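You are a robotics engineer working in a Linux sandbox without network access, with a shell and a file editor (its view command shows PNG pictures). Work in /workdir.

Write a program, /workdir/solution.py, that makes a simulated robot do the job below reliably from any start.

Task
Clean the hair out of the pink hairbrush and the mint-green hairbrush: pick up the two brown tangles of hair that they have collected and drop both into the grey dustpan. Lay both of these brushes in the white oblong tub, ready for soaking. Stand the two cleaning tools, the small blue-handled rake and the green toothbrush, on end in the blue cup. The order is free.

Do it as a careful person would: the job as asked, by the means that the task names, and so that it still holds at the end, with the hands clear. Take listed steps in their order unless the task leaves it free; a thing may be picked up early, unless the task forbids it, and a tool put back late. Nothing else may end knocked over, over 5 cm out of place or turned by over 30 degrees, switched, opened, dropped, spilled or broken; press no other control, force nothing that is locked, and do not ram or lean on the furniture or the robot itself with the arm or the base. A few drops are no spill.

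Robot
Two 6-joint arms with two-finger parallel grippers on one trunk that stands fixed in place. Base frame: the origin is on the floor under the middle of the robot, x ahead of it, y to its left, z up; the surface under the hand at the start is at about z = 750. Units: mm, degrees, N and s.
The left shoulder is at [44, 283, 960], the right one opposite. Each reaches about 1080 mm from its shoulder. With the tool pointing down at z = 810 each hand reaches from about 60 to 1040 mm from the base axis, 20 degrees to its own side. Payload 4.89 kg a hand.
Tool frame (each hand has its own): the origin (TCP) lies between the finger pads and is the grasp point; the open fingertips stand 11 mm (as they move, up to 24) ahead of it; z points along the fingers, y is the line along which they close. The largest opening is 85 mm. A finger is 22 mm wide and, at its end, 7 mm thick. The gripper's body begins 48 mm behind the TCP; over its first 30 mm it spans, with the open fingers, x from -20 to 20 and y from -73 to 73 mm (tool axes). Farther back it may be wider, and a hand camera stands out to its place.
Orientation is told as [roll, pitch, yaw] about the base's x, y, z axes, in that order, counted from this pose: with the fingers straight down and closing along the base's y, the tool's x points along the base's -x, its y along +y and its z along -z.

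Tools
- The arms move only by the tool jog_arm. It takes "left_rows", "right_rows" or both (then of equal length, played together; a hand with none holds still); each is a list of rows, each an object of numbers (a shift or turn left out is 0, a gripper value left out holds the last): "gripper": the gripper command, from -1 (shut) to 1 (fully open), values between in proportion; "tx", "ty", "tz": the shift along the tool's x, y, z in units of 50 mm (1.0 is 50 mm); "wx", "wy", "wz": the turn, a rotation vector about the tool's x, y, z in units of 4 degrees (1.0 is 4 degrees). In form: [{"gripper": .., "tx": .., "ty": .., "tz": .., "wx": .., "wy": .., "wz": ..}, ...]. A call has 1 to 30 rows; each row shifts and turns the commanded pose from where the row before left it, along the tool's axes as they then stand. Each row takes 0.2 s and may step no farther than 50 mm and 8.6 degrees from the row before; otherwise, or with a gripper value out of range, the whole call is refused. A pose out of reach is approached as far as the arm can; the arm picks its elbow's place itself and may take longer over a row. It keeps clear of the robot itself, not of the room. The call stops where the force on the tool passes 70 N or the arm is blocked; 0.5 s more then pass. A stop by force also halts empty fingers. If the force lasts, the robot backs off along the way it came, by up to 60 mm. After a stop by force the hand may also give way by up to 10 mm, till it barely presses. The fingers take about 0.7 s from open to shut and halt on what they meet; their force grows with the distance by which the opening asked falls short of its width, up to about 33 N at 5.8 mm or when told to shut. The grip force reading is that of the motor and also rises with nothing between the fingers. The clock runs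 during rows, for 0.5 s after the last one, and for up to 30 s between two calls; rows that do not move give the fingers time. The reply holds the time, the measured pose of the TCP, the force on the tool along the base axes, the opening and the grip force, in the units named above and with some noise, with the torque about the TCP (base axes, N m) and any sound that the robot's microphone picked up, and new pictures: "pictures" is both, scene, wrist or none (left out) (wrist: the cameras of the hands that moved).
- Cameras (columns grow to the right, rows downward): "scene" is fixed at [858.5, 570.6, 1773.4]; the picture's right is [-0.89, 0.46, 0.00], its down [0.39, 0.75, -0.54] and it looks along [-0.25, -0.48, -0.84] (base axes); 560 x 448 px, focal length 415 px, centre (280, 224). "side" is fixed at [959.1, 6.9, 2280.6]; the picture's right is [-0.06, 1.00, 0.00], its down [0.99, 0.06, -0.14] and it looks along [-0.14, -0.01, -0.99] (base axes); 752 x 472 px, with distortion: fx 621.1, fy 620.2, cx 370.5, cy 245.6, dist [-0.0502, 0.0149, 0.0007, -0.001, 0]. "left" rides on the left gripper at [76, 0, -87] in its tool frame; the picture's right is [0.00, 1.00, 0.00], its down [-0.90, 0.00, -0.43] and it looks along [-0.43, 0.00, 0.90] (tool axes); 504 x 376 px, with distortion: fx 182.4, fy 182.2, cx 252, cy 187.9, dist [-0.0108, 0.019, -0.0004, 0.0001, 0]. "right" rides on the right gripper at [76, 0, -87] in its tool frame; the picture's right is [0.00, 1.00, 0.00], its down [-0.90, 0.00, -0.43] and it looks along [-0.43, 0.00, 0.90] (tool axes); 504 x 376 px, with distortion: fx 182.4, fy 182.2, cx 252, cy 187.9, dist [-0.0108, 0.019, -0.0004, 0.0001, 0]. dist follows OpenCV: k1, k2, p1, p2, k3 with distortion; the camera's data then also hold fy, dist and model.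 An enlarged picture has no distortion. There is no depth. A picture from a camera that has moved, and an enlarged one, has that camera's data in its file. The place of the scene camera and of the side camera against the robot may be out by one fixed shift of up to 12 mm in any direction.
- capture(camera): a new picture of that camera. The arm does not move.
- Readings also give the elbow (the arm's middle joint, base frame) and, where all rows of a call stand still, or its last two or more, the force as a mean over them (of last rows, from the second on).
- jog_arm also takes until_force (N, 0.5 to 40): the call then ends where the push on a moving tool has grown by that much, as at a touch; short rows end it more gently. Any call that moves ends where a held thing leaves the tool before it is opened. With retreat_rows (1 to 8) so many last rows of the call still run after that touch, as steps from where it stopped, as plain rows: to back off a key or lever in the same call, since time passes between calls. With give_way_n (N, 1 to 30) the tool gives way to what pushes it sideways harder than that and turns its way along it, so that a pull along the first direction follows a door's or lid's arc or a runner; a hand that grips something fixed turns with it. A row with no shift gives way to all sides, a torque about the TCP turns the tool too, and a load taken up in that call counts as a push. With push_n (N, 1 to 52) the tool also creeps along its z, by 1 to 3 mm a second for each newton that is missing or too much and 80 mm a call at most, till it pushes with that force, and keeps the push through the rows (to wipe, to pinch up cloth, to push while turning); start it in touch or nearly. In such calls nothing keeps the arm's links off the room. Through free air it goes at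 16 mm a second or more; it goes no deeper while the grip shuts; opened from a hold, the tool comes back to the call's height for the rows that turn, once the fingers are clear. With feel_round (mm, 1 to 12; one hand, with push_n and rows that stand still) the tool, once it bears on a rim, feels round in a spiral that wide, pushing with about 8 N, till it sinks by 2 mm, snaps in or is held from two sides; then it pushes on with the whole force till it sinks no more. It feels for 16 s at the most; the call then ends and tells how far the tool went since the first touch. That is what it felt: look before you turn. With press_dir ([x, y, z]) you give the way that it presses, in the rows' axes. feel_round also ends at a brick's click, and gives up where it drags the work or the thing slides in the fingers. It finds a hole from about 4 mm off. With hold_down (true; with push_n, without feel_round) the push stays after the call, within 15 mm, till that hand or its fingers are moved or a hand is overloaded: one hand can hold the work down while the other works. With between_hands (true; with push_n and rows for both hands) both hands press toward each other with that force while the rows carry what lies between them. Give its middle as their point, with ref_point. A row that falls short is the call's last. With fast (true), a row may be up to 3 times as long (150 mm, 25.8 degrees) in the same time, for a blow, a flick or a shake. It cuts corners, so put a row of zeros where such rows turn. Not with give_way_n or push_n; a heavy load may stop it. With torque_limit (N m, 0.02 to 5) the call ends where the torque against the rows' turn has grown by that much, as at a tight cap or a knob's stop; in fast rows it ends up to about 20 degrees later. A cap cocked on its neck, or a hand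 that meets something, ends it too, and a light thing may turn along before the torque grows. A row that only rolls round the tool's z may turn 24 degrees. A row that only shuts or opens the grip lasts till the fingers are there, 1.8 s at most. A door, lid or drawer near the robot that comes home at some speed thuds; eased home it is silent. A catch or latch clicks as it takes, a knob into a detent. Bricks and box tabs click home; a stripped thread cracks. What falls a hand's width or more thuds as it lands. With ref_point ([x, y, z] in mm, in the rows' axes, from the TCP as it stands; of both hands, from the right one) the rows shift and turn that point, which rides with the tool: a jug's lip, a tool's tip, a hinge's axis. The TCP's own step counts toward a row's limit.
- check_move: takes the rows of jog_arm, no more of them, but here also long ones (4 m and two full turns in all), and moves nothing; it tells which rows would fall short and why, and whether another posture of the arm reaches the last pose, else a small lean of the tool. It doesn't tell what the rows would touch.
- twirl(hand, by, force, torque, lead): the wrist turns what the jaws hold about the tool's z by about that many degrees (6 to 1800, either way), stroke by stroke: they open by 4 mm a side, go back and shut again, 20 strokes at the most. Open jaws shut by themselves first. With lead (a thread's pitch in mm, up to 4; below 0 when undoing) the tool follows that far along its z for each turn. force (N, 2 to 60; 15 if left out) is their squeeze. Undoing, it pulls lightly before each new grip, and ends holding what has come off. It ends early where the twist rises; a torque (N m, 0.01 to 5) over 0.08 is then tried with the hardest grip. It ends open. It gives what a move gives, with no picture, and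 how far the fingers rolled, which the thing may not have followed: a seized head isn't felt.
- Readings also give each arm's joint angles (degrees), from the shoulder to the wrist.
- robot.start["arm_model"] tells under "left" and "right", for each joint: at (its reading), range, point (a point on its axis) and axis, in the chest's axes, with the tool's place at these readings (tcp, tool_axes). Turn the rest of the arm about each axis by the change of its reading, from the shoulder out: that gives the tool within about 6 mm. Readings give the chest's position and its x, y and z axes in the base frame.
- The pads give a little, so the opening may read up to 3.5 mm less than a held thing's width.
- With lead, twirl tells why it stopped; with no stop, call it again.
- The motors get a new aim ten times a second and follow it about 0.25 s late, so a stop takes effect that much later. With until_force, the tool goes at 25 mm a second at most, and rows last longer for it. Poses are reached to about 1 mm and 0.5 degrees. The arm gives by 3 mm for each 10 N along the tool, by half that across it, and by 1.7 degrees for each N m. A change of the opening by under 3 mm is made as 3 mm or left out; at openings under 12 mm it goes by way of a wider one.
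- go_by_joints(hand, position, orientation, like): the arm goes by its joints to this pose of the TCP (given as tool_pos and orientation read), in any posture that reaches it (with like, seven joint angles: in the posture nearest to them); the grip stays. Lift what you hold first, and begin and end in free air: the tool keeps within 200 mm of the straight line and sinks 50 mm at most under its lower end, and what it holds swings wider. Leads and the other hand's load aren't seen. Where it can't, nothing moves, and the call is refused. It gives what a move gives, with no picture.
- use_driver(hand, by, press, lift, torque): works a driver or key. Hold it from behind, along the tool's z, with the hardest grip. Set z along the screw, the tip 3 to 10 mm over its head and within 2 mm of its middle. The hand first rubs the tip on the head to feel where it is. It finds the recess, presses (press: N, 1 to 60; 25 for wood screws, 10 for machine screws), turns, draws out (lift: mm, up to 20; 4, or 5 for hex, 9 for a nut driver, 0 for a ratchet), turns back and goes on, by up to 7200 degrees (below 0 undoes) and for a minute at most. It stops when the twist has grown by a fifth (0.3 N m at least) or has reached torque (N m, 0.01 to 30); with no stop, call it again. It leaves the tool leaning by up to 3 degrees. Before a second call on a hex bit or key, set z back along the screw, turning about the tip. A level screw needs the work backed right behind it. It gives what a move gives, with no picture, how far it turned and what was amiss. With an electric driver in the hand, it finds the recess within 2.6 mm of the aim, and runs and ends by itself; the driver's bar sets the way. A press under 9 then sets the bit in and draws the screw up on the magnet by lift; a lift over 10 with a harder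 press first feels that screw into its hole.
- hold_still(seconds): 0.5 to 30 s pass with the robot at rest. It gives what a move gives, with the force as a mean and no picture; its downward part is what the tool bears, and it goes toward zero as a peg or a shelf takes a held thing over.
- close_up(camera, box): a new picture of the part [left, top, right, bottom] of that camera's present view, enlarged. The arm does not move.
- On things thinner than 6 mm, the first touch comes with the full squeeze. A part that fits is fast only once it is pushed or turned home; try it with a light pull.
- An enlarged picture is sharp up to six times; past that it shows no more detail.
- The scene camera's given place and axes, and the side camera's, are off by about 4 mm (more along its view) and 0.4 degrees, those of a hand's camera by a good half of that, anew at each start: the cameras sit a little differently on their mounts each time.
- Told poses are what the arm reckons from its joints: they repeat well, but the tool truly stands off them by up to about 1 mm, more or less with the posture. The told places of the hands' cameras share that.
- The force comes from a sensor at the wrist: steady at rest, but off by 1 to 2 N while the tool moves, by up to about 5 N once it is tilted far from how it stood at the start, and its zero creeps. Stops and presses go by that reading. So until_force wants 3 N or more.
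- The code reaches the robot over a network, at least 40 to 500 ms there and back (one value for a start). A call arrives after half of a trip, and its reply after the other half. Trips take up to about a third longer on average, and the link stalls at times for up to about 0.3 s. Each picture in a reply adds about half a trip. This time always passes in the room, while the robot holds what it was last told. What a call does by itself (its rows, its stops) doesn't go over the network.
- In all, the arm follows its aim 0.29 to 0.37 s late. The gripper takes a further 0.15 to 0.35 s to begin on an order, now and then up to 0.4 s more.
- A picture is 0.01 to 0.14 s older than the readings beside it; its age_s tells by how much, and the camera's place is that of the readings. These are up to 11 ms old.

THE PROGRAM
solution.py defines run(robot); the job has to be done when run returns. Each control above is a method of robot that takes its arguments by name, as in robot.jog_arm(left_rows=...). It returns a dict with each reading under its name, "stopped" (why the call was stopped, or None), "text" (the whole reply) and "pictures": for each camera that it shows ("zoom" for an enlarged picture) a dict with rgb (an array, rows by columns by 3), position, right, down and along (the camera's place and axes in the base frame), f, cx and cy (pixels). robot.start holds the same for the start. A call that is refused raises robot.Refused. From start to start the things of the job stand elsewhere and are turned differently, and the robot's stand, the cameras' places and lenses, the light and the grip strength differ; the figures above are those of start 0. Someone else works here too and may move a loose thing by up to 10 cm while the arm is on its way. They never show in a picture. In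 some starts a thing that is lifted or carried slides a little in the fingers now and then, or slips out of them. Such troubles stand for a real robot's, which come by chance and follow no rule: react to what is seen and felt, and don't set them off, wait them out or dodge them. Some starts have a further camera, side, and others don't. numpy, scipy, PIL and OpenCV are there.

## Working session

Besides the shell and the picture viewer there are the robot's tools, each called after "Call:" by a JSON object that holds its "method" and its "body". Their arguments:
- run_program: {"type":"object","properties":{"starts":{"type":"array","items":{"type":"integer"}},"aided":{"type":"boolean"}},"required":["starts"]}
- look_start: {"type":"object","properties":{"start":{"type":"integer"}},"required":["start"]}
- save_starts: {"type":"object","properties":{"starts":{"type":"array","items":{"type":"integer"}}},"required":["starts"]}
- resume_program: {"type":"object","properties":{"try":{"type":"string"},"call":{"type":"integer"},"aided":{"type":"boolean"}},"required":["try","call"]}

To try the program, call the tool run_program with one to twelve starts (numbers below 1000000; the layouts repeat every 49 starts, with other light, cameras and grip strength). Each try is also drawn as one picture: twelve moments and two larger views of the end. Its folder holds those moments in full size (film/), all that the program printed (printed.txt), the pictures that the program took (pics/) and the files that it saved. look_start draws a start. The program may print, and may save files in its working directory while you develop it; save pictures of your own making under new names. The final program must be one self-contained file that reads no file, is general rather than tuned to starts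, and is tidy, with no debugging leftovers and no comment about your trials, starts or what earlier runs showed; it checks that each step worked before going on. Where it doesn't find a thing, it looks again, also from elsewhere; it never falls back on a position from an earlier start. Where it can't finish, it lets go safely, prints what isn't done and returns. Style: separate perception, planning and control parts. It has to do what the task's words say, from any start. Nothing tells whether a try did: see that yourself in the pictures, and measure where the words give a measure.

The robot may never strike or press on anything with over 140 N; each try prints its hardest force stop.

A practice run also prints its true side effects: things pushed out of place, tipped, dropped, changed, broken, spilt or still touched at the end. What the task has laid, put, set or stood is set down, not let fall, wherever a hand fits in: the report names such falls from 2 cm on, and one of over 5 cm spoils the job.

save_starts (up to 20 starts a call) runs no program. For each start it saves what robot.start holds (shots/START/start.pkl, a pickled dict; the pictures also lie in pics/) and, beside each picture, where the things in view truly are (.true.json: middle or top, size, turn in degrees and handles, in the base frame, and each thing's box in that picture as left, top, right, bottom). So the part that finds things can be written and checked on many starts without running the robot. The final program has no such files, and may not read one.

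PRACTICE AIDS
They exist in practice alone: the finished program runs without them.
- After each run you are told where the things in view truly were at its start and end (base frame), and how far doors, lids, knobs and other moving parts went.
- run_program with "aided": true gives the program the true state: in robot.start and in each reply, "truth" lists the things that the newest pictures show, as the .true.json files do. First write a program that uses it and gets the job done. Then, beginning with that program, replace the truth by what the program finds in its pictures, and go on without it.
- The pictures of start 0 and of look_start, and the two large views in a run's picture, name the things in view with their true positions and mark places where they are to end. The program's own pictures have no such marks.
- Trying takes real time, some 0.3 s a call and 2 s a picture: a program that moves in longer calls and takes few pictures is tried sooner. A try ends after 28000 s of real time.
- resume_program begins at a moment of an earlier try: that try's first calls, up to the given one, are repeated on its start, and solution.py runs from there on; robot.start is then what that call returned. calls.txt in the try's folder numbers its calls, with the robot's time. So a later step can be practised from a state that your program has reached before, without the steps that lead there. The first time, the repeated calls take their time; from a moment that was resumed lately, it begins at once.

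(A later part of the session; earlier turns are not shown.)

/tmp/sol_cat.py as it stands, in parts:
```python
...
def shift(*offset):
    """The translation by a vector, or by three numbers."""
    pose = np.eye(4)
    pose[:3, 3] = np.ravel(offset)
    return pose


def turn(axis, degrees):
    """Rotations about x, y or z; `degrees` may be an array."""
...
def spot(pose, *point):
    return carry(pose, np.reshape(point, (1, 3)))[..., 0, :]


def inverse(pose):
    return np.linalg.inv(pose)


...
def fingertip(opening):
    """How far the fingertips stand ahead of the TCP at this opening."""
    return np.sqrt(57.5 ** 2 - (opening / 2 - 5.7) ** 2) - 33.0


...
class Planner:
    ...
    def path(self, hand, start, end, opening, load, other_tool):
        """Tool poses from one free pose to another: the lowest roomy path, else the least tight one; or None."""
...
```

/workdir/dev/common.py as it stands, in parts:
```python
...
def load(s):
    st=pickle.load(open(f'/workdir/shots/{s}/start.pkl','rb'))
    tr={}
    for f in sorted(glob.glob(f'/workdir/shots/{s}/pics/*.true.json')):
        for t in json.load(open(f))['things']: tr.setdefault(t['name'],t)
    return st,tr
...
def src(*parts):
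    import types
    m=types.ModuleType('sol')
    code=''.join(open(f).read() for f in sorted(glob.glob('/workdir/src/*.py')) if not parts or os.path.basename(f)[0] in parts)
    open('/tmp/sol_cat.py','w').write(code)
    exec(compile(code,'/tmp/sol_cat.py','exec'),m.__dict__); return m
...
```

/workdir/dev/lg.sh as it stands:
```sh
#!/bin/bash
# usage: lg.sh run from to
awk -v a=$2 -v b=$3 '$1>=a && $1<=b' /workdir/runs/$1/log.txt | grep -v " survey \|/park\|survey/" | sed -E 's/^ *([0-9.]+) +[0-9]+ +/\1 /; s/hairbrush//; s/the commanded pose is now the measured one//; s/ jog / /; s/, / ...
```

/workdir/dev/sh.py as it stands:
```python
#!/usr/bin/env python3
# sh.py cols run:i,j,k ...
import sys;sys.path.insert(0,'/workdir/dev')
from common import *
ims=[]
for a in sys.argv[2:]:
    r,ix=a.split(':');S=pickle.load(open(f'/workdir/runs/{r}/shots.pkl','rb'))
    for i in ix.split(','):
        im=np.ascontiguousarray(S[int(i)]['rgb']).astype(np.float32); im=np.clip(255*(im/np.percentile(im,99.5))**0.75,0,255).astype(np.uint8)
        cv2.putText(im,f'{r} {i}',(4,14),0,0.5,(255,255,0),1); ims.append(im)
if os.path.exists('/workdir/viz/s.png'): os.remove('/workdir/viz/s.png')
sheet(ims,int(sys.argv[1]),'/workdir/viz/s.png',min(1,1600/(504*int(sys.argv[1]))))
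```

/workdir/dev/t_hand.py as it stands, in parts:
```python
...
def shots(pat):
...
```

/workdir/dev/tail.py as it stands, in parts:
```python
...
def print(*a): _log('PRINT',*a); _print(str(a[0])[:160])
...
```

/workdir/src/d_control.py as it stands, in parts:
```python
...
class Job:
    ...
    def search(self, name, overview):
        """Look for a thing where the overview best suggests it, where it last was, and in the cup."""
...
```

```bash
cd /workdir; mkdir -p bak/v021; cp src/*.py bak/v021; for r in runs/021_start{69,73,75,76,77,82}; do echo == $r; grep -E "PRINT|MOVED|SLID|TRUTH plastic" $r/log.txt | cut -c1-150; done
```

```text
== runs/021_start69
 146.5  435 PRINT mint hairbrush: it is not in the fingers
 332.5  735       MOVED toothbrush
 396.3  838 PRINT toothbrush: the plan keeps changing
 529.2 1054 PRINT The job is done.
== runs/021_start73
 138.2  413 PRINT hair tangle: it is not seen in the dustpan
 374.0  778 PRINT The job is done.
== runs/021_start75
 109.0  300 PRINT hair tangle: it is no longer where it was
 407.9  865       MOVED toothbrush
 479.5  966 PRINT The job is done.
== runs/021_start76
  60.5  138 PRINT hair tangle: it is no longer where it was
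 181.1  443 PRINT hair tangle: it is no longer where it was
 299.6  717       TRUTH plastic cup ([701.0, -155.0, 800.0], -60.0, 0)
 534.1 1074 PRINT The job is done.
== runs/021_start77
 105.1  304 PRINT hair tangle: it stayed behind
 302.4  719       SLID rake [ 4.1  0.2 -1.8] pitch 4.7 tilt true 0 fit 4
 437.4  929 PRINT The job is done.
== runs/021_start82
 141.9  373 PRINT hair tangle: it is not seen in the dustpan
 441.5  918 PRINT The job is done.
```

```bash
cd /workdir && dev/lg.sh 021_start69 318 410 150; echo ...; dev/lg.sh 021_start73 110 145 170; echo ...; dev/lg.sh 021_start82 118 145 170
```

```text
318.2 #136 capture right put_down/leave_in_cup/look_into_cup shot 48
318.2 TRUTH brush-cleaning rake ([720.0 -403.0 813.0] 142.0 74)
318.2 #137 close_up right put_down/leave_in_cup/look_into_cup shot 49
318.2 #138 r 3 put_down/leave_in_cup/look_into_cup [727.9 -316.5 1060.2] [0 0 2] w 85.0 F [-1.1 -0.4 -0.5] 
320.2 #139 capture right put_down/leave_in_cup/look_into_cup shot 50
320.2 #140 close_up right put_down/leave_in_cup/look_into_cup shot 51
320.2 #141 r 4 put_down/leave_in_cup/look_into_cup [734.5 -476.8 1059.8] [0 0 2] w 85.0 F [-0.5 -0.2 -0.1] 
322.3 #142 capture right put_down/leave_in_cup/look_into_cup shot 52
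322.3 #143 close_up right put_down/leave_in_cup/look_into_cup shot 53
322.3 locate cup [ 707. -398.  750.] 5 score 0.95 err -0.1 -0.3 -0.0
322.3 standing {'rake': 155}
326.1 #145 l 15 pick_up [295.1 252.6 872.1] [0 40 -105] w 85.3 F [-1.3 -1.9 0.4] 
330.0 #146 capture left pick_up shot 54
330.0 locate toothbrush [308. 314. 750.] -105 score 0.89 err -1.1 0.1 0.2
330.0 #147 l 5 pick_up/hover [302.6 288.6 800.1] [0 40 -105] w 35.3 F [-1.1 -2.6 0.5] 
332.5 #148 capture left pick_up shot 55
332.5 TRUTH old toothbrush ([346.0 360.0 758.0] 74.0 0)
332.5 MOVED toothbrush
332.5 #149 l 6 pick_up/withdraw [291.8 254.8 871.2] [0 40 -104] w 35.3 F [-1.4 -2.6 -0.3] 
335.1 #150 l 1 pick_up [292.2 253.5 871.1] [0 40 -105] w 85.3 F [-1.0 -2.1 0.2] 
336.7 #151 capture left pick_up shot 56
336.7 locate toothbrush [347. 362. 750.] -106 score 0.88 err -1.8 0.3 0.2
336.7 #152 l 2 pick_up [327.1 289.9 865.3] [0 50 -106] w 85.3 F [-2.1 -2.9 0.3] 
338.7 #153 capture left pick_up shot 57
338.7 locate toothbrush [346. 361. 750.] -106 score 0.91 err -1.3 0.1 -0.1
338.7 #154 l 5 pick_up/hover [338.0 333.3 798.3] [0 50 -106] w 34.9 F [-1.6 -2.6 -0.1] 
341.2 #155 capture left pick_up shot 58
341.2 #156 l 6 pick_up/feel [338.8 332.6 773.8] [0 50 -106] w 34.9 F [-1.5 -3.1 0.2] 
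343.8 #157 l 1 pick_up [338.7 332.6 773.8] [0 50 -106] w 14.0 F [-1.6 -2.8 0.2] 
345.2 #158 l 7 pick_up/withdraw [325.9 290.4 864.9] [0 50 -106] w 14.0 F [-1.1 -2.5 0.0] 
347.3 #159 l 4 put_down [309.8 147.7 861.6] [0 50 -120] w 14.0 F [-1.7 -2.4 0.3] 
348.9 #160 capture left put_down shot 59
348.9 TRUTH old toothbrush ([324.0 173.0 846.0] 60.0 1)
348.9 #161 l 3 put_down/hover [326.2 173.9 816.0] [0 50 -120] w 14.0 F [-2.1 -2.9 0.4] 
350.7 #162 capture left put_down shot 60
350.7 TRUTH old toothbrush ([341.0 199.0 801.0] 60.0 1)
350.7 #163 l 9 put_down/feel [325.4 174.1 776.2] [0 50 -120] w 14.0 F [-1.7 -2.7 0.5] 
353.9 #164 l 1 put_down [325.3 174.0 776.3] [0 50 -120] w 39.6 F [-1.9 -2.9 0.9] 
355.5 #165 l 7 put_down/withdraw [309.5 147.5 861.4] [0 50 -120] w 39.6 F [-2.0 -2.4 0.3] 
357.6 #166 l 1 put_down [309.6 147.5 861.3] [0 50 -120] w 85.3 F [-1.8 -2.7 0.2] 
359.1 #167 capture left put_down shot 61
359.1 TRUTH old toothbrush ([341.0 198.0 758.0] 60.0 11)
359.1 locate toothbrush [340. 200. 750.] -119 score 0.93 err -1.5 -1.5 0.7
364.3 #169 r 21 pick_up [363.6 234.0 872.6] [0 28 60] w 85.0 F [-0.6 -0.7 0.5] 
370.1 #170 capture right pick_up shot 62
370.1 locate toothbrush [339. 199. 750.] -119 score 0.95 err 0.5 -1.9 0.6
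370.1 #171 r 5 pick_up/hover [345.0 211.5 801.0] [0 28 61] w 31.7 F [0.3 -0.6 -0.3] 
373.5 #172 capture right pick_up shot 63
373.5 #173 r 6 pick_up/feel [346.6 210.8 776.1] [0 28 61] w 31.7 F [0.1 -0.6 -0.2] 
376.1 #174 r 1 pick_up [346.8 210.8 776.5] [0 28 61] w 10.8 F [0.6 -0.8 1.2] 
377.4 #175 r 7 pick_up/withdraw [358.0 234.0 876.4] [0 28 61] w 10.8 F [0.1 -0.4 0.2] 
379.5 #176 r 17 put_down [658.7 -438.1 1030.8] [0 -37 -10] w 10.8 F [-0.7 -0.2 -1.3] 
383.7 #177 capture right put_down shot 64
383.7 TRUTH old toothbrush ([669.0 -440.0 1010.0] -11.0 65)
383.7 locate cup [ 708. -400.  750.] 9 score 0.86 err 0.7 -1.6 0.0
383.7 #178 r 3 put_down [676.4 -340.0 1032.2] [0 -36 -10] w 10.8 F [-0.2 -0.2 -2.1] 
386.7 #179 capture right put_down shot 65
386.7 TRUTH old toothbrush ([686.0 -342.0 1012.0] -10.0 65)
386.7 locate cup [ 708. -398.  750.] 9 score 0.86 err 0.7 -0.5 0.0
386.7 #180 r 3 put_down [659.8 -437.4 1031.9] [0 -36 -10] w 10.8 F [-0.3 -0.3 -1.3] 
389.5 #181 capture right put_down shot 66
389.5 TRUTH old toothbrush ([669.0 -439.0 1011.0] -11.0 65)
389.5 locate cup [ 707. -399.  750.] 13 score 0.86 err -0.2 -1.3 -0.0
389.5 #182 r 3 put_down [675.9 -339.6 1032.7] [0 -36 -10] w 10.8 F [-0.4 0.1 -1.8] 
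391.5 #183 capture right put_down shot 67
391.5 TRUTH old toothbrush ([686.0 -342.0 1012.0] -11.0 65)
391.5 locate cup [ 709. -399.  750.] 9 score 0.85 err 1.6 -1.3 -0.0
391.5 #184 r 3 put_down [659.6 -438.4 1032.2] [1 -36 -10] w 10.8 F [-0.3 0.3 -1.1] 
393.4 #185 capture right put_down shot 68
393.4 TRUTH old toothbrush ([669.0 -440.0 1011.0] -12.0 65)
393.4 locate cup [ 707. -400.  750.] 13 score 0.88 err 0.4 -1.6 0.0
393.4 #186 r 3 put_down [676.0 -340.9 1031.6] [0 -36 -10] w 10.8 F [0.0 -0.3 -0.9] 
396.3 #187 capture right put_down shot 69
396.3 TRUTH old toothbrush ([686.0 -343.0 1011.0] -10.0 65)
396.3 locate cup [ 708. -399.  750.] 9 score 0.89 err 0.5 -0.9 0.0
396.3 PRINT toothbrush: the plan keeps changing
396.3 #188 r 15 let_go_safely [361.6 233.9 875.1] [0 28 60] w 10.8 F [0.4 -0.8 -0.4] 
400.8 #189 r 5 let_go_safely/hover [346.3 211.8 801.0] [0 28 60] w 10.8 F [-0.2 -0.9 0.3] 
403.4 #190 r 6 let_go_safely/feel [346.0 211.6 776.3] [0 28 60] w 10.8 F [0.2 -0.8 0.8] 
405.3 #191 r 1 let_go_safely [346.0 211.6 776.3] [0 28 60] w 31.7 F [0.3 -0.3 0.0] 
406.8 #192 r 7 let_go_safely/withdraw [359.6 233.7 876.5] [0 28 61] w 31.7 F [-0.5 -1.3 -0.8] 
...
112.6 #49 r 7 pinch/withdraw [739.1 -170.6 897.0] [0 5 -64] w 2.7 F [-0.2 0.0 -0.8] 
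114.8 #50 capture right pinch shot 17
114.8 TRUTH round hair tangle ([738.0 -169.0 882.0] None None)
114.8 #51 l 8 stop_holding [645.0 1.4 890.1] [0 -20 -39] w 0.0 F [1.2 -0.9 0.8] 
122.2 #53 r 12 drop_in_dustpan [432.7 -118.7 935.7] [0 0 30] w 2.7 F [0.4 0.0 0.1] 
125.3 #54 capture right drop_in_dustpan shot 18
125.3 TRUTH round hair tangle ([432.0 -118.0 921.0] None None)
125.3 locate dustpan [ 478. -162.  750.] 90 score 0.92 err -1.3 -0.7 -0.8
125.3 #55 r 4 drop_in_dustpan/hover [432.6 -116.6 868.1] [0 0 30] w 2.7 F [-0.4 -0.1 0.7] 
128.2 #56 capture right drop_in_dustpan shot 19
128.2 TRUTH round hair tangle ([432.0 -116.0 854.0] None None)
128.2 #57 r 15 drop_in_dustpan/feel [433.2 -118.2 797.7] [0 0 30] w 2.7 F [-0.2 -0.1 0.2] 
133.7 #58 r 1 drop_in_dustpan [433.2 -118.3 797.2] [0 0 30] w 55.0 F [-0.3 -0.4 0.2] 
135.4 #59 r 10 drop_in_dustpan/withdraw [431.5 -118.2 937.3] [0 0 30] w 55.0 F [-0.2 -0.2 -0.6] 
138.2 #60 capture right drop_in_dustpan shot 20
138.2 TRUTH round hair tangle ([433.0 -116.0 759.0] None None)
138.2 tangles [([435 -114 760] 'dustpan')] true [[433 -116 759] [489 -96 763]]
138.2 PRINT hair tangle: it is not seen in the dustpan
...
124.4 #60 l 21 drop_in_dustpan [575.5 -58.1 936.8] [0 0 -30] w 0.0 F [0.5 0.5 0.2] 
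129.4 #61 capture left drop_in_dustpan shot 20
129.4 locate dustpan [531. -12. 750.] -90 score 0.99 err -0.1 1.3 0.2
129.4 #62 l 4 drop_in_dustpan/hover [576.2 -56.8 867.8] [0 0 -30] w 0.0 F [-0.1 0.0 0.1] 
132.3 #63 capture left drop_in_dustpan shot 21
132.3 #64 l 15 drop_in_dustpan/feel [576.2 -56.9 797.5] [0 0 -30] w 0.0 F [0.2 -0.4 0.3] 
137.5 #65 l 1 drop_in_dustpan [576.3 -56.9 797.7] [0 0 -30] w 53.6 F [0.2 0.0 0.3] 
139.1 #66 l 10 drop_in_dustpan/withdraw [576.7 -56.9 937.4] [0 0 -30] w 53.6 F [0.0 0.0 0.0] 
141.9 #67 capture left drop_in_dustpan shot 22
141.9 tangles [] true [[1015 -26 755] [494 -66 761]]
141.9 PRINT hair tangle: it is not seen in the dustpan
```

```bash
cd /workdir && dev/lg.sh 021_start75 60 112 150; echo ...; dev/lg.sh 021_start76 30 62 170; echo ...; dev/lg.sh 021_start76 155 185 170; echo ...; dev/lg.sh 021_start77 80 108 170
```

```text
63.2 #27 capture right drop_in_dustpan shot 9
63.2 TRUTH long hair tangle ([653.0 75.0 923.0] None None)
63.2 locate dustpan [610.  28. 750.] 0 score 0.97 err 1.7 1.5 -0.6
63.2 #28 r 4 drop_in_dustpan/hover [654.5 73.6 867.3] [0 0 30] w 1.2 F [0.7 0.3 0.7] 
66.0 #29 capture right drop_in_dustpan shot 10
66.0 TRUTH long hair tangle ([655.0 75.0 853.0] None None)
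66.0 #30 r 15 drop_in_dustpan/feel [654.7 73.6 797.0] [0 0 30] w 1.2 F [0.6 0.1 1.2] 
70.6 #31 r 1 drop_in_dustpan [654.7 73.6 796.8] [0 0 30] w 54.0 F [0.3 -0.1 0.6] 
72.2 #32 r 10 drop_in_dustpan/withdraw [654.5 73.6 938.0] [0 0 30] w 54.0 F [0.0 -0.2 0.1] 
74.9 #33 capture right drop_in_dustpan shot 11
74.9 TRUTH long hair tangle ([633.0 81.0 759.0] None None)
74.9 tangles [([636 83 760] 'dustpan')] true [[977 -126 781] [633 81 759]]
74.9 #34 r 11 draw_nearer/press_on [1039.1 -188.1 887.3] [0 -35 14] w 85.2 F [-0.4 0.3 0.2] 
78.6 #35 capture right draw_nearer/press_on shot 12
78.6 locate pink  [1060. -170.  750.] 154 score 0.80 err -2.2 1.6 2.4
78.6 #36 r 5 draw_nearer/press_on/hover [1074.2 -179.4 808.7] [0 -35 14] w 0.0 F [-0.1 0.1 0.8] 
81.2 #37 capture right draw_nearer/press_on shot 13
81.2 #38 r 5 draw_nearer/press_on/feel [1073.8 -179.5 788.6] [0 -35 14] w 0.0 F [0.2 0.1 0.2] 
83.6 #39 r 3 draw_nearer/press_on [1073.8 -179.4 788.3] [0 -35 14] w 0.0 F [-0.8 0.5 5.9] 
85.0 #40 r 17 draw_nearer/press_on [945.3 -178.9 788.1] [0 -36 14] w 0.0 F [2.8 0.2 6.5] 
89.1 #41 r 8 draw_nearer/withdraw [909.7 -189.7 883.3] [0 -35 14] w 0.0 F [-0.5 -0.7 -0.6] 
91.5 #42 r 1 draw_nearer [909.8 -189.7 883.4] [0 -35 14] w 85.2 F [-0.3 -0.4 -0.3] 
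93.4 #43 capture right draw_nearer shot 14
93.4 TRUTH round hair tangle ([816.0 -111.0 755.0] None None)
93.4 TRUTH pink  ([931.0 -167.0 764.0] 152.0 0)
93.4 locate pink  [ 934. -166.  750.] 152 score 0.89 err -2.1 -1.7 -0.3
93.4 #44 r 5 press_on [984.6 -228.2 889.1] [0 -30 51] w 85.2 F [-0.5 -0.3 -0.1] 
96.2 #45 capture right press_on shot 15
96.2 locate pink  [ 932. -165.  750.] 152 score 0.89 err 0.5 -2.1 -0.0
96.2 #46 r 5 press_on/hover [1000.3 -204.4 810.4] [0 -30 51] w 0.0 F [-0.1 -0.3 0.1] 
99.1 #47 capture right press_on shot 16
99.1 #48 r 5 press_on/feel [1000.6 -204.4 789.7] [0 -30 51] w 0.0 F [0.8 -0.3 1.7] 
101.7 #49 r 3 press_on [1000.6 -204.5 789.6] [0 -30 51] w 0.0 F [0.0 -0.5 6.2] 
103.0 #50 l 21 pinch [835.6 -109.5 896.8] [0 20 137] w 84.8 F [-0.8 0.3 -0.4] 
109.0 #51 capture left pinch shot 17
109.0 PRINT hair tangle: it is no longer where it was
109.0 #52 r 7 let_go_safely/stop_holding [982.3 -227.6 886.0] [0 -30 51] w 0.0 F [-0.2 -0.6 -0.6] 
...
32.7 #13 capture right draw_nearer/press_on shot 5
32.7 #14 r 5 draw_nearer/press_on/feel [921.1 -228.3 788.1] [0 -5 15] w 0.0 F [-0.3 0.4 3.2] 
35.7 #15 r 3 draw_nearer/press_on [920.7 -228.1 788.1] [0 -5 15] w 0.0 F [-0.8 -0.1 6.7] 
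37.1 #16 r 9 draw_nearer/press_on [871.5 -179.4 788.1] [0 -5 15] w 0.0 F [0.6 -1.4 6.0] 
39.8 #17 r 7 draw_nearer/withdraw [865.8 -179.7 888.5] [0 -5 15] w 0.0 F [-0.7 0.1 -0.8] 
42.1 #18 r 1 draw_nearer [865.9 -179.6 888.8] [0 -5 16] w 85.2 F [-0.6 0.0 -0.5] 
44.2 #19 capture right draw_nearer shot 6
44.2 TRUTH round hair tangle ([908.0 -7.0 755.0] None None)
44.2 TRUTH pink  ([881.0 -131.0 764.0] 76.0 0)
44.2 locate pink  [ 882. -131.  750.] 75 score 0.96 err -0.1 -1.3 -0.7
44.2 #20 r 4 press_on [861.2 -237.4 890.3] [20 0 0] w 85.2 F [-0.1 0.3 -0.2] 
48.1 #21 capture right press_on shot 7
48.1 locate pink  [ 882. -132.  750.] 76 score 0.94 err -0.9 -1.2 -0.5
48.1 #22 r 5 press_on/hover [862.2 -218.0 806.4] [20 0 -1] w 0.0 F [-0.5 0.4 0.4] 
51.4 #23 capture right press_on shot 8
51.4 #24 r 5 press_on/feel [861.4 -211.2 786.8] [20 0 -1] w 0.0 F [-0.1 -0.1 1.0] 
54.3 #25 r 3 press_on [861.4 -211.2 786.8] [20 0 -1] w 0.0 F [-2.0 -0.1 6.3] 
55.8 #26 l 19 pinch [877.9 -37.1 898.3] [-12 0 76] w 85.2 F [-1.2 -0.5 0.2] 
60.5 #27 capture left pinch shot 9
60.5 PRINT hair tangle: it is no longer where it was
60.5 #28 r 8 let_go_safely/stop_holding [861.5 -238.2 887.5] [20 0 0] w 0.0 F [-0.7 0.4 0.0] 
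...
156.0 #73 l 9 drop_in_dustpan [520.1 2.6 938.7] [0 0 -30] w 0.8 F [0.7 0.0 -0.2] 
158.8 #74 capture left drop_in_dustpan shot 31
158.8 TRUTH long hair tangle ([524.0 1.0 918.0] None None)
158.8 locate dustpan [476. -40. 750.] 88 score 0.97 err -1.4 -0.1 -0.2
158.8 #75 l 4 drop_in_dustpan/hover [523.1 2.9 867.3] [0 0 -30] w 0.8 F [0.2 -0.3 -0.1] 
161.8 #76 capture left drop_in_dustpan shot 32
161.8 TRUTH long hair tangle ([527.0 2.0 847.0] None None)
161.8 #77 l 15 drop_in_dustpan/feel [523.4 2.9 796.8] [0 0 -30] w 0.8 F [0.4 -0.1 0.1] 
167.1 #78 l 1 drop_in_dustpan [523.4 2.9 796.8] [0 0 -30] w 54.0 F [0.4 -0.3 0.1] 
168.8 #79 l 10 drop_in_dustpan/withdraw [523.1 3.5 937.9] [0 0 -30] w 54.0 F [0.4 0.1 -0.7] 
171.7 #80 capture left drop_in_dustpan shot 33
171.7 TRUTH long hair tangle ([542.0 -3.0 759.0] None None)
171.7 tangles [([542 -3 760] 'dustpan')] true [[908 -7 755] [542 -3 759]]
176.2 #82 r 19 pinch [907.9 -27.0 868.1] [0 -20 90] w 85.2 F [-0.4 -0.1 0.1] 
181.1 #83 capture right pinch shot 34
181.1 PRINT hair tangle: it is no longer where it was
...
80.2 #35 r 14 press_on [907.6 -395.4 885.0] [30 0 -47] w 85.3 F [-0.9 0.5 -0.3] 
83.9 #36 capture right press_on shot 12
83.9 locate pink  [ 888. -304.  750.] 130 score 0.96 err 0.1 -0.7 0.9
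83.9 #37 r 5 press_on/hover [928.4 -377.2 805.3] [30 0 -47] w 0.0 F [-0.9 0.2 -0.5] 
87.2 #38 capture right press_on shot 13
87.2 #39 r 5 press_on/feel [935.2 -370.3 787.0] [30 0 -47] w 0.0 F [-0.5 -0.3 1.7] 
89.9 #40 r 3 press_on [935.0 -370.3 786.9] [30 0 -47] w 0.0 F [-1.0 0.2 5.3] 
91.2 #41 l 22 pinch [801.7 -222.5 895.8] [-12 20 115] w 85.3 F [-0.8 -0.5 1.3] 
96.6 #42 capture left pinch shot 14
96.6 #43 l 3 pinch/hover [815.6 -232.1 842.9] [-12 20 115] w 54.0 F [-1.0 -0.4 1.5] 
98.3 #44 capture left pinch shot 15
98.3 #45 l 9 pinch/feel [823.6 -228.8 803.5] [-12 20 115] w 54.0 F [-1.0 -0.5 1.4] 
101.0 #46 l 1 pinch [823.4 -228.5 804.4] [-12 20 115] w 0.0 F [-0.9 -0.6 2.2] 
103.0 #47 l 7 pinch/withdraw [802.6 -224.7 894.5] [-12 20 115] w 0.0 F [-0.6 0.0 1.2] 
105.1 #48 capture left pinch shot 16
105.1 TRUTH round hair tangle ([819.0 -223.0 862.0] None None)
105.1 PRINT hair tangle: it stayed behind
105.1 #49 r 8 let_go_safely/stop_holding [907.4 -395.7 881.7] [30 0 -48] w 0.0 F [-0.9 0.4 -1.0] 
```

```bash
cd /workdir && dev/lg.sh 021_start82 75 124 150; dev/lg.sh 021_start76 181 260 150 | grep -v locate; cd dev; python3 sh.py 3 021_start76:34 021_start77:15,16 021_start82:17,18,19
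```

```text
77.7 #35 capture right draw_nearer/press_on shot 12
77.7 locate pink  [1008.   -7.  750.] 69 score 0.93 err -0.8 -1.7 0.0
77.7 #36 r 5 draw_nearer/press_on/hover [988.4 -55.0 809.5] [0 -30 24] w 0.0 F [-0.1 0.4 -1.8] 
80.5 #37 capture right draw_nearer/press_on shot 13
80.5 #38 r 5 draw_nearer/press_on/feel [988.0 -54.9 789.8] [0 -30 24] w 0.0 F [-0.4 -0.1 0.4] 
83.3 #39 r 3 draw_nearer/press_on [987.9 -54.9 789.8] [0 -30 24] w 0.0 F [-2.7 -0.6 6.6] 
84.6 #40 r 17 draw_nearer/press_on [923.1 -165.2 789.9] [0 -31 24] w 0.0 F [0.9 3.3 6.9] 
88.8 #41 r 7 draw_nearer/withdraw [895.9 -180.7 883.7] [0 -30 23] w 0.0 F [-0.3 0.5 -2.4] 
91.0 #42 r 1 draw_nearer [896.0 -180.6 884.0] [0 -30 23] w 85.1 F [-0.4 0.3 -2.2] 
92.8 #43 capture right draw_nearer shot 14
92.8 TRUTH round hair tangle ([974.0 -30.0 781.0] None None)
92.8 TRUTH pink  ([942.0 -117.0 764.0] 69.0 0)
92.8 locate pink  [ 943. -118.  750.] 69 score 0.90 err -1.2 -1.0 0.0
92.8 #44 r 5 press_on [913.4 -221.7 889.9] [20 0 -1] w 85.1 F [0.7 -0.5 -2.3] 
96.2 #45 capture right press_on shot 15
96.2 locate pink  [ 945. -117.  750.] 68 score 0.94 err 0.7 -2.6 -1.3
96.2 #46 r 5 press_on/hover [914.0 -199.7 806.5] [20 0 -1] w 0.0 F [0.9 -0.7 -1.6] 
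99.8 #47 capture right press_on shot 16
99.8 #48 r 5 press_on/feel [913.9 -193.6 787.6] [20 0 -1] w 0.0 F [0.6 -0.7 -0.4] 
102.4 #49 r 3 press_on [914.3 -192.8 787.8] [20 0 -1] w 0.0 F [-1.6 -0.8 7.7] 
103.8 #50 l 21 pinch [942.6 -27.4 895.0] [-12 20 128] w 85.1 F [-0.6 0.5 0.2] 
109.0 #51 capture left pinch shot 17
109.0 #52 l 3 pinch/hover [957.3 -29.7 842.9] [-12 20 128] w 54.3 F [-0.9 0.7 0.9] 
110.7 #53 capture left pinch shot 18
110.7 #54 l 9 pinch/feel [964.5 -25.3 803.5] [-12 20 128] w 54.3 F [-0.5 0.0 0.7] 
113.6 #55 l 1 pinch [964.0 -25.2 803.0] [-12 20 128] w 0.0 F [-0.6 0.5 0.7] 
115.4 #56 l 7 pinch/withdraw [944.0 -25.3 895.9] [-12 20 128] w 0.0 F [-0.7 0.3 -0.1] 
117.7 #57 capture left pinch shot 19
117.7 TRUTH round hair tangle ([1015.0 -26.0 755.0] None None)
117.7 #58 r 8 stop_holding [913.1 -219.9 885.9] [20 0 -1] w 0.0 F [0.8 -0.6 -1.5] 
181.1 #83 capture right pinch shot 34
181.1 PRINT hair tangle: it is no longer where it was
193.6 tangles [([543 -3 760] 'dustpan') ([910 -8 756] None)] true [[908 -7 755] [542 -3 759]]
217.8 tangles [([908 -9 756] None)] true [[908 -7 755] [542 -3 759]]
223.0 #103 l 19 pinch [901.9 5.1 871.7] [0 -20 -75] w 84.8 F [-0.2 -0.9 0.0] 
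227.7 #104 capture left pinch shot 45
227.7 #105 l 3 pinch/hover [908.3 -2.8 817.8] [0 -20 -75] w 54.0 F [-0.6 -0.2 0.5] 
229.7 #106 capture left pinch shot 46
229.7 #107 l 9 pinch/feel [907.6 -3.6 777.2] [0 -20 -75] w 54.0 F [0.0 -0.7 0.9] 
233.1 #108 l 1 pinch [907.6 -3.6 777.5] [0 -20 -75] w 0.8 F [-0.4 -0.7 1.4] 
235.3 #109 l 7 pinch/withdraw [904.5 9.0 870.1] [0 -20 -75] w 0.8 F [-0.4 -0.8 -0.1] 
237.6 #110 capture left pinch shot 47
237.6 TRUTH round hair tangle ([907.0 2.0 848.0] None None)
237.6 TRUTH pink  ([892.0 -130.0 764.0] 65.0 0)
237.6 #111 l 11 drop_in_dustpan [431.1 1.6 935.9] [0 0 -30] w 0.8 F [0.6 0.2 -0.2] 
242.1 #112 capture left drop_in_dustpan shot 48
242.1 TRUTH round hair tangle ([431.0 3.0 912.0] None None)
242.1 #113 l 4 drop_in_dustpan/hover [433.3 6.8 867.8] [0 0 -30] w 0.8 F [0.4 0.1 0.0] 
245.1 #114 capture left drop_in_dustpan shot 49
245.1 TRUTH round hair tangle ([433.0 8.0 844.0] None None)
245.1 #115 l 15 drop_in_dustpan/feel [432.9 7.3 797.5] [0 0 -30] w 0.8 F [0.4 -0.3 -0.1] 
250.0 #116 l 1 drop_in_dustpan [433.1 7.2 797.5] [0 0 -30] w 54.0 F [0.2 -0.3 0.0] 
251.9 #117 l 10 drop_in_dustpan/withdraw [433.2 7.2 937.1] [0 0 -30] w 54.0 F [0.3 -0.2 -0.8] 
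254.9 #118 capture left drop_in_dustpan shot 50
254.9 TRUTH round hair tangle ([418.0 13.0 763.0] None None)
254.9 tangles [([421 13 760] 'dustpan')] true [[418 13 763] [542 -3 759]]
254.9 #119 l 11 pick_up [875.1 105.3 879.8] [0 0 46] w 84.8 F [0.1 -0.4 -0.1] 
259.0 #120 capture left pick_up shot 51
259.0 #121 l 5 pick_up/hover [877.6 103.5 800.3] [0 0 45] w 44.9 F [0.4 0.0 -0.2] 
```

View /workdir/viz/s.png

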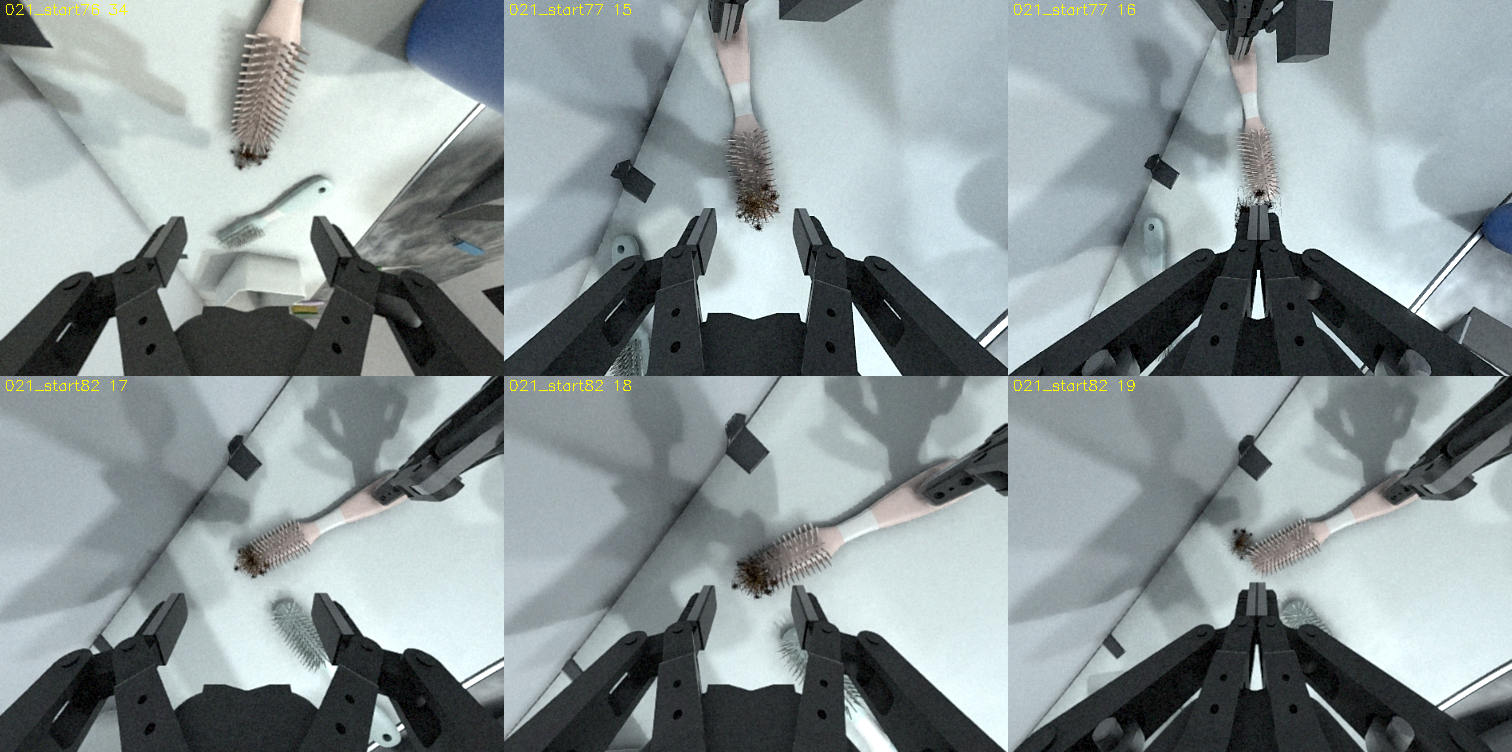

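```bash
cd /workdir/dev && cat > t_pinch.py <<'E'
from common import *
import re
from scipy.spatial.transform import Rotation as R
m=src('a')
rows=[]
for r in sorted(glob.glob('../runs/01[2-9]_*')+glob.glob('../runs/0[2-9]*')):
    if not os.path.exists(r+'/shots.pkl'): continue
    S={p['call']:p for p in pickle.load(open(r+'/shots.pkl','rb'))}
    for l in open(r+'/log.txt'):
        g=re.search(r'#(\d+) jog (\w) 1 pinch (\[.*?\]) (\[.*?\]) w (\S+) F (\[.*?\])',l)
        if not g or float(g[5])>45: continue
        c=int(g[1]);T=m.shift(eval(g[3]));T[:3,:3]=R.from_euler('xyz',eval(g[4]),degrees=True).as_matrix();T=T@m.DOWN
        b=S[max(k for k in S if k<c)];a=S[min(k for k in S if k>c)]
        ts=[t for t in b['truth'] or [] if 'tangle' in t['name']]
        if not ts: continue
        t=min(ts,key=lambda t:np.linalg.norm(t['centre']-T[:3,3]))
        q=m.spot(m.inverse(T),t['centre'])-(0,0,m.fingertip(0))
        t2=[x for x in a['truth'] if x['name']==t['name']]
        q2=(m.spot(m.inverse(a['tool']),t2[0]['centre'])-(0,0,m.fingertip(0))).round() if t2 else None
        br=[x for x in b['truth'] if x['name']==('pink' if 'round' in t['name'] else 'mint')+' hairbrush']
        rel=m.turn('z',-br[0]['yaw'])@T if br else T
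        rows.append((t['name'][:5],t['centre'][2]>770,round(q[2],1),r[8:],q[:2].round().tolist(),'w',g[5],'F',eval(g[6])[2],'after',q2,'jaw',round(np.degrees(np.arcsin(abs(rel[0,1])))),'pitch',round(np.degrees(np.arcsin(T[2,0]))),'roll',round(np.degrees(np.arcsin(T[2,1])))))
for x in sorted(rows,key=lambda x:x[:3]): print(*x)
E
python3 t_pinch.py > /tmp/p.txt; grep "^round True" /tmp/p.txt | cut -c12-; grep -c "^long" /tmp/p.txt;  grep "^long" /tmp/p.txt | awk 'NR%6==0'; grep "^long" /tmp/p.txt | grep "w 0.0"; grep "^round False" /tmp/p.txt
```

```text
-3.7 020_start56 [-2.0, -3.0] w 0.7 F 0.7 after [-5.  1. -9.] jaw 1 pitch 0 roll 0
-3.7 021_start56 [-4.0, -3.0] w 0.7 F 1.0 after [ -1.   0. -14.] jaw 1 pitch 0 roll 0
-3.5 019_start23 [-1.0, 0.0] w 0.9 F 2.3 after [ -3.   0. -10.] jaw 2 pitch 0 roll 0
-3.5 021_start83 [0.0, -2.0] w 0.7 F 0.7 after [-2.  1. -9.] jaw 0 pitch 0 roll 0
-3.4 013_start2 [1.0, 2.0] w 1.2 F 2.0 after [  0.   1. -10.] jaw 1 pitch 0 roll 0
-3.3 013_start7 [-2.0, -1.0] w 0.7 F 2.9 after [ -3.   0. -11.] jaw 1 pitch 0 roll 0
-3.3 020_start49 [1.0, -1.0] w 1.1 F 0.6 after [ -1.   0. -10.] jaw 1 pitch 0 roll 0
-3.3 020_start60 [0.0, -0.0] w 1.7 F 1.3 after [-1. -0. -8.] jaw 0 pitch 0 roll 0
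-3.2 012_start7 [-12.0, -0.0] w 0.0 F 2.9 after [   7. -163.  456.] jaw 2 pitch 0 roll 0
-3.2 016_start10 [1.0, -2.0] w 1.2 F 3.1 after [ -1.  -1. -11.] jaw 0 pitch 0 roll 0
-3.1 021_start73 [2.0, -1.0] w 2.7 F 2.0 after [ 1. -0. -9.] jaw 0 pitch 5 roll 0
-3.0 013_start4 [-3.0, -0.0] w 1.3 F 4.0 after [ -5.  -1. -11.] jaw 1 pitch 0 roll 0
-3.0 020_start53 [-4.0, -0.0] w 1.2 F 0.5 after [-6.  0. -9.] jaw 2 pitch 0 roll 0
-3.0 020_start55 [-4.0, -2.0] w 1.1 F 2.8 after [ -5.   0. -10.] jaw 0 pitch 0 roll 0
-3.0 020_start65 [0.0, -1.0] w 0.9 F 0.3 after [ 0. -0. -9.] jaw 1 pitch 5 roll 0
-2.9 020_start51 [2.0, 0.0] w 1.2 F 0.8 after [-0.  0. -9.] jaw 1 pitch 0 roll 0
-2.9 021_start71 [-3.0, -4.0] w 0.9 F 3.0 after [-7.  0. -9.] jaw 2 pitch 0 roll 0
-2.8 012_start4 [-7.0, -1.0] w 1.3 F 2.1 after [-10.  -0. -10.] jaw 2 pitch 0 roll 0
-2.8 016_start4 [-4.0, -1.0] w 1.3 F 2.2 after [-6. -0. -9.] jaw 0 pitch 0 roll 1
-2.8 020_start61 [-5.0, 0.0] w 0.9 F 2.3 after [ -7.   1. -11.] jaw 1 pitch 0 roll 0
-2.7 012_start6 [-7.0, -3.0] w 0.7 F 2.3 after [-10.  -0.  -8.] jaw 2 pitch 0 roll 0
-2.7 013_start20 [-0.0, 3.0] w 1.3 F 1.7 after [ -2.  -0. -11.] jaw 0 pitch 0 roll 0
-2.7 016_start0 [2.0, -1.0] w 1.2 F 3.1 after [ -2.   0. -11.] jaw 1 pitch 0 roll 0
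-2.7 019_start10 [-0.0, -1.0] w 1.2 F 1.3 after [-1. -0. -9.] jaw 1 pitch 0 roll 0
-2.7 021_start79 [-1.0, -2.0] w 0.8 F 2.2 after [-3.  0. -8.] jaw 1 pitch 0 roll 0
-2.6 019_start13 [-2.0, -3.0] w 0.7 F 0.4 after [  0.  -0. -14.] jaw 1 pitch 15 roll 0
-2.5 013_start10 [0.0, -1.0] w 1.2 F 4.7 after [ -1.  -1. -11.] jaw 1 pitch 0 roll 0
-2.5 016_start13 [0.0, -1.0] w 1.4 F 1.0 after [  2.  -1. -10.] jaw 2 pitch 15 roll 0
-2.5 019_start31 [1.0, 0.0] w 0.8 F 0.3 after [ 0.  1. -8.] jaw 1 pitch 5 roll 0
-2.2 012_start5 [-5.0, 3.0] w 0.7 F 2.8 after [ -7.  -1. -11.] jaw 1 pitch 0 roll 0
-2.2 013_start0 [3.0, -2.0] w 0.8 F 5.1 after [ -1.   0. -11.] jaw 2 pitch 0 roll 0
-2.1 012_start0 [-6.0, -5.0] w 0.8 F 4.5 after [-10.   1. -10.] jaw 2 pitch 0 roll 0
-2.0 016_start1 [2.0, 1.0] w 1.3 F 4.8 after [-2.  0. -9.] jaw 47 pitch -10 roll 0
-2.0 019_start29 [-3.0, -1.0] w 1.3 F 0.9 after [-1.  0. -6.] jaw 1 pitch 15 roll 0
-1.9 013_start8 [-2.0, -0.0] w 2.6 F 2.6 after [-6. -1. -6.] jaw 2 pitch -15 roll 0
-1.9 016_start15 [-0.0, 2.0] w 0.8 F 0.4 after [-0. -0. -5.] jaw 3 pitch 20 roll 11
-1.9 016_start5 [1.0, 0.0] w 1.0 F 1.4 after [ 3. -1. -4.] jaw 3 pitch 20 roll -11
-1.9 020_start66 [1.0, 1.0] w 1.6 F 0.6 after [ -0.  -2. -10.] jaw 75 pitch -20 roll 0
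-1.6 019_start1 [1.0, 1.0] w 1.3 F 3.0 after [-3.  0. -7.] jaw 47 pitch -10 roll 0
-1.6 019_start25 [0.0, 2.0] w 0.8 F 1.7 after [ 3.  0. -4.] jaw 2 pitch 20 roll 0
-1.5 019_start19 [-2.0, 1.0] w 1.2 F 2.4 after [-0.  0. -8.] jaw 14 pitch 20 roll 0
-1.4 021_start81 [-0.0, -0.0] w 1.4 F 3.2 after [-4.  0. -5.] jaw 14 pitch -15 roll 0
-1.2 019_start15 [1.0, -3.0] w 0.8 F 2.1 after [-3. -0. -7.] jaw 32 pitch -20 roll 0
-0.9 021_start69 [-1.0, 4.0] w 0.7 F 2.0 after [3. 0. 1.] jaw 14 pitch 20 roll 0
-0.5 012_start1 [-5.0, -4.0] w 1.7 F 6.0 after [-10.   0.  -9.] jaw 46 pitch -10 roll 0
0.0 019_start8 [-0.0, -1.0] w 1.3 F 2.1 after [-4. -0. -2.] jaw 14 pitch -20 roll 0
0.0 021_start70 [3.0, 3.0] w 0.7 F 0.4 after [4. 1. 1.] jaw 2 pitch 20 roll 0
0.1 021_start77 [-2.0, 2.0] w 0.0 F 2.2 after [-6. -9. 11.] jaw 10 pitch 20 roll -11
0.3 019_start5 [-1.0, 0.0] w 0.0 F 0.9 after [-3. -5. 11.] jaw 18 pitch 20 roll -11
0.4 020_start67 [1.0, -0.0] w 0.8 F 1.9 after [ 3. -0.  2.] jaw 13 pitch 20 roll -6
0.7 021_start82 [2.0, -1.0] w 0.0 F 0.7 after [ -7. -24. 132.] jaw 61 pitch 20 roll -11
1.5 020_start58 [-2.0, 1.0] w 1.1 F 4.3 after [-7. -1. -3.] jaw 46 pitch -20 roll 0
78
long  True -18.1 013_start8 [-8.0, -2.0] w 0.0 F -0.3 after [ -6. -21.  82.] jaw 10 pitch 0 roll -12
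long  True -16.0 016_start8 [-5.0, -1.0] w 1.3 F 1.5 after [ -5.  -1. -16.] jaw 0 pitch 5 roll -6
long  True -15.6 012_start6 [-5.0, 4.0] w 0.7 F 2.9 after [-11.  -0. -16.] jaw 8 pitch 0 roll 12
long  True -15.0 013_start0 [-6.0, 1.0] w 1.2 F 3.2 after [-20.  -0. -13.] jaw 9 pitch -10 roll 0
long  True -14.2 012_start0 [-6.0, 2.0] w 0.0 F 2.6 after [-15.  -1. -13.] jaw 8 pitch -10 roll 0
long  True -12.9 013_start7 [-9.0, -0.0] w 0.4 F 4.8 after [-14.  -1. -12.] jaw 10 pitch -15 roll 0
long  True -12.3 019_start19 [5.0, -3.0] w 0.9 F 0.6 after [  8.  -1. -11.] jaw 2 pitch 0 roll 0
long  True -12.0 016_start29 [8.0, 5.0] w 0.0 F 0.5 after [-11.  16.  84.] jaw 20 pitch 20 roll 11
long  True -11.5 020_start49 [0.0, -1.0] w 0.9 F 0.4 after [  2.   0. -11.] jaw 31 pitch -10 roll 0
long  True -10.9 020_start52 [0.0, 2.0] w 1.2 F 0.3 after [  3.   1. -12.] jaw 32 pitch -10 roll 0
long  True -9.8 019_start1 [-1.0, 1.0] w 0.8 F 0.2 after [-3.  0. -9.] jaw 31 pitch -15 roll 0
long  True -9.2 021_start75 [2.0, 3.0] w 1.2 F 0.6 after [ -1.   1. -10.] jaw 12 pitch 20 roll 0
long  True -4.0 013_start1 [-6.0, 4.0] w 9.7 F 12.1 after [-55. 294. 439.] jaw 9 pitch -15 roll 0
long  False -0.5 012_start1 [1.0, 3.0] w 0.0 F 0.5 after [ 9. -2. 90.] jaw 76 pitch 0 roll 0
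long  True -18.1 013_start8 [-8.0, -2.0] w 0.0 F -0.3 after [ -6. -21.  82.] jaw 10 pitch 0 roll -12
long  True -16.5 013_start8 [-10.0, -3.0] w 0.0 F 0.5 after [ -6. -17.  82.] jaw 10 pitch 0 roll -12
long  True -16.0 013_start8 [-8.0, -1.0] w 0.0 F 1.8 after [-11. -10.  80.] jaw 12 pitch 0 roll -6
long  True -16.0 013_start8 [-10.0, -1.0] w 0.0 F 0.3 after [ -2. -18.  84.] jaw 22 pitch -10 roll -12
long  True -14.5 012_start1 [-7.0, 4.0] w 0.0 F 3.2 after [-15.  -1. -14.] jaw 12 pitch -10 roll 0
long  True -14.2 012_start0 [-6.0, 2.0] w 0.0 F 2.6 after [-15.  -1. -13.] jaw 8 pitch -10 roll 0
long  True -12.0 016_start29 [8.0, 5.0] w 0.0 F 0.5 after [-11.  16.  84.] jaw 20 pitch 20 roll 11
long  True -5.9 021_start73 [6.0, -1.0] w 0.0 F -1.6 after [13. -4. -3.] jaw 5 pitch 20 roll -11
round False -5.9 016_start13 [-2.0, -0.0] w 0.7 F -0.9 after [ -5.   1. -10.] jaw 4 pitch 0 roll 0
round False -5.7 016_start8 [12.0, 1.0] w 0.6 F 0.1 after [12.  1. -9.] jaw 3 pitch -30 roll 0
round False -4.5 019_start5 [2.0, 3.0] w 3.1 F 0.4 after [  5.  -0. -10.] jaw 3 pitch 0 roll 0
round False -4.2 016_start29 [2.0, 1.0] w 1.3 F 0.2 after [ 3. -0. -9.] jaw 10 pitch 0 roll 0
round False -4.0 016_start19 [2.0, 1.0] w 1.2 F 0.1 after [  5.   0. -10.] jaw 55 pitch 0 roll 0
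round False -4.0 021_start75 [2.0, 1.0] w 1.2 F 0.4 after [  5.  -0. -10.] jaw 13 pitch 0 roll 0
round False -3.9 016_start23 [1.0, 1.0] w 1.1 F 0.6 after [  2.  -0. -11.] jaw 5 pitch 0 roll 0
round False -3.8 019_start14 [2.0, -2.0] w 3.2 F 0.1 after [  4.   0. -10.] jaw 30 pitch 0 roll 0
round False -3.7 016_start15 [2.0, 2.0] w 0.8 F 0.7 after [  3.  -0. -10.] jaw 70 pitch 0 roll 0
round False -3.5 012_start3 [1.0, 1.0] w 1.2 F 0.2 after [  0.   1. -10.] jaw 27 pitch -5 roll 0
round False -3.5 021_start77 [2.0, -1.0] w 1.4 F 2.8 after [ 2. -1. -2.] jaw 81 pitch 0 roll 0
round False -3.3 021_start82 [8.0, 1.0] w 0.8 F -1.9 after [ 6.  2. -8.] jaw 39 pitch -30 roll 0
round False -2.4 020_start52 [5.0, -1.0] w 1.6 F 0.6 after [ 2.  0. -5.] jaw 54 pitch -30 roll 0
round False -1.9 021_start76 [5.0, -0.0] w 0.8 F 1.4 after [ 1.  1. -1.] jaw 29 pitch -20 roll 0
round False -1.7 016_start3 [5.0, -1.0] w 0.0 F 0.3 after [ 4. -2.  3.] jaw 68 pitch -30 roll 0
round False 0.9 016_start19 [0.0, -2.0] w 0.0 F 1.5 after [25. -4. 93.] jaw 9 pitch -30 roll 0
round False 18.9 016_start29 [-14.0, 2.0] w 0.0 F 0.3 after [-30.   1. 113.] jaw 3 pitch 15 roll 0
round False 22.5 016_start23 [-8.0, 3.0] w 0.0 F 0.7 after [ -8.   2. 117.] jaw 1 pitch 0 roll 0
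round False 26.3 016_start8 [-6.0, -2.0] w 16.3 F -0.3 after [-135. -454.  492.] jaw 1 pitch -20 roll 0
```

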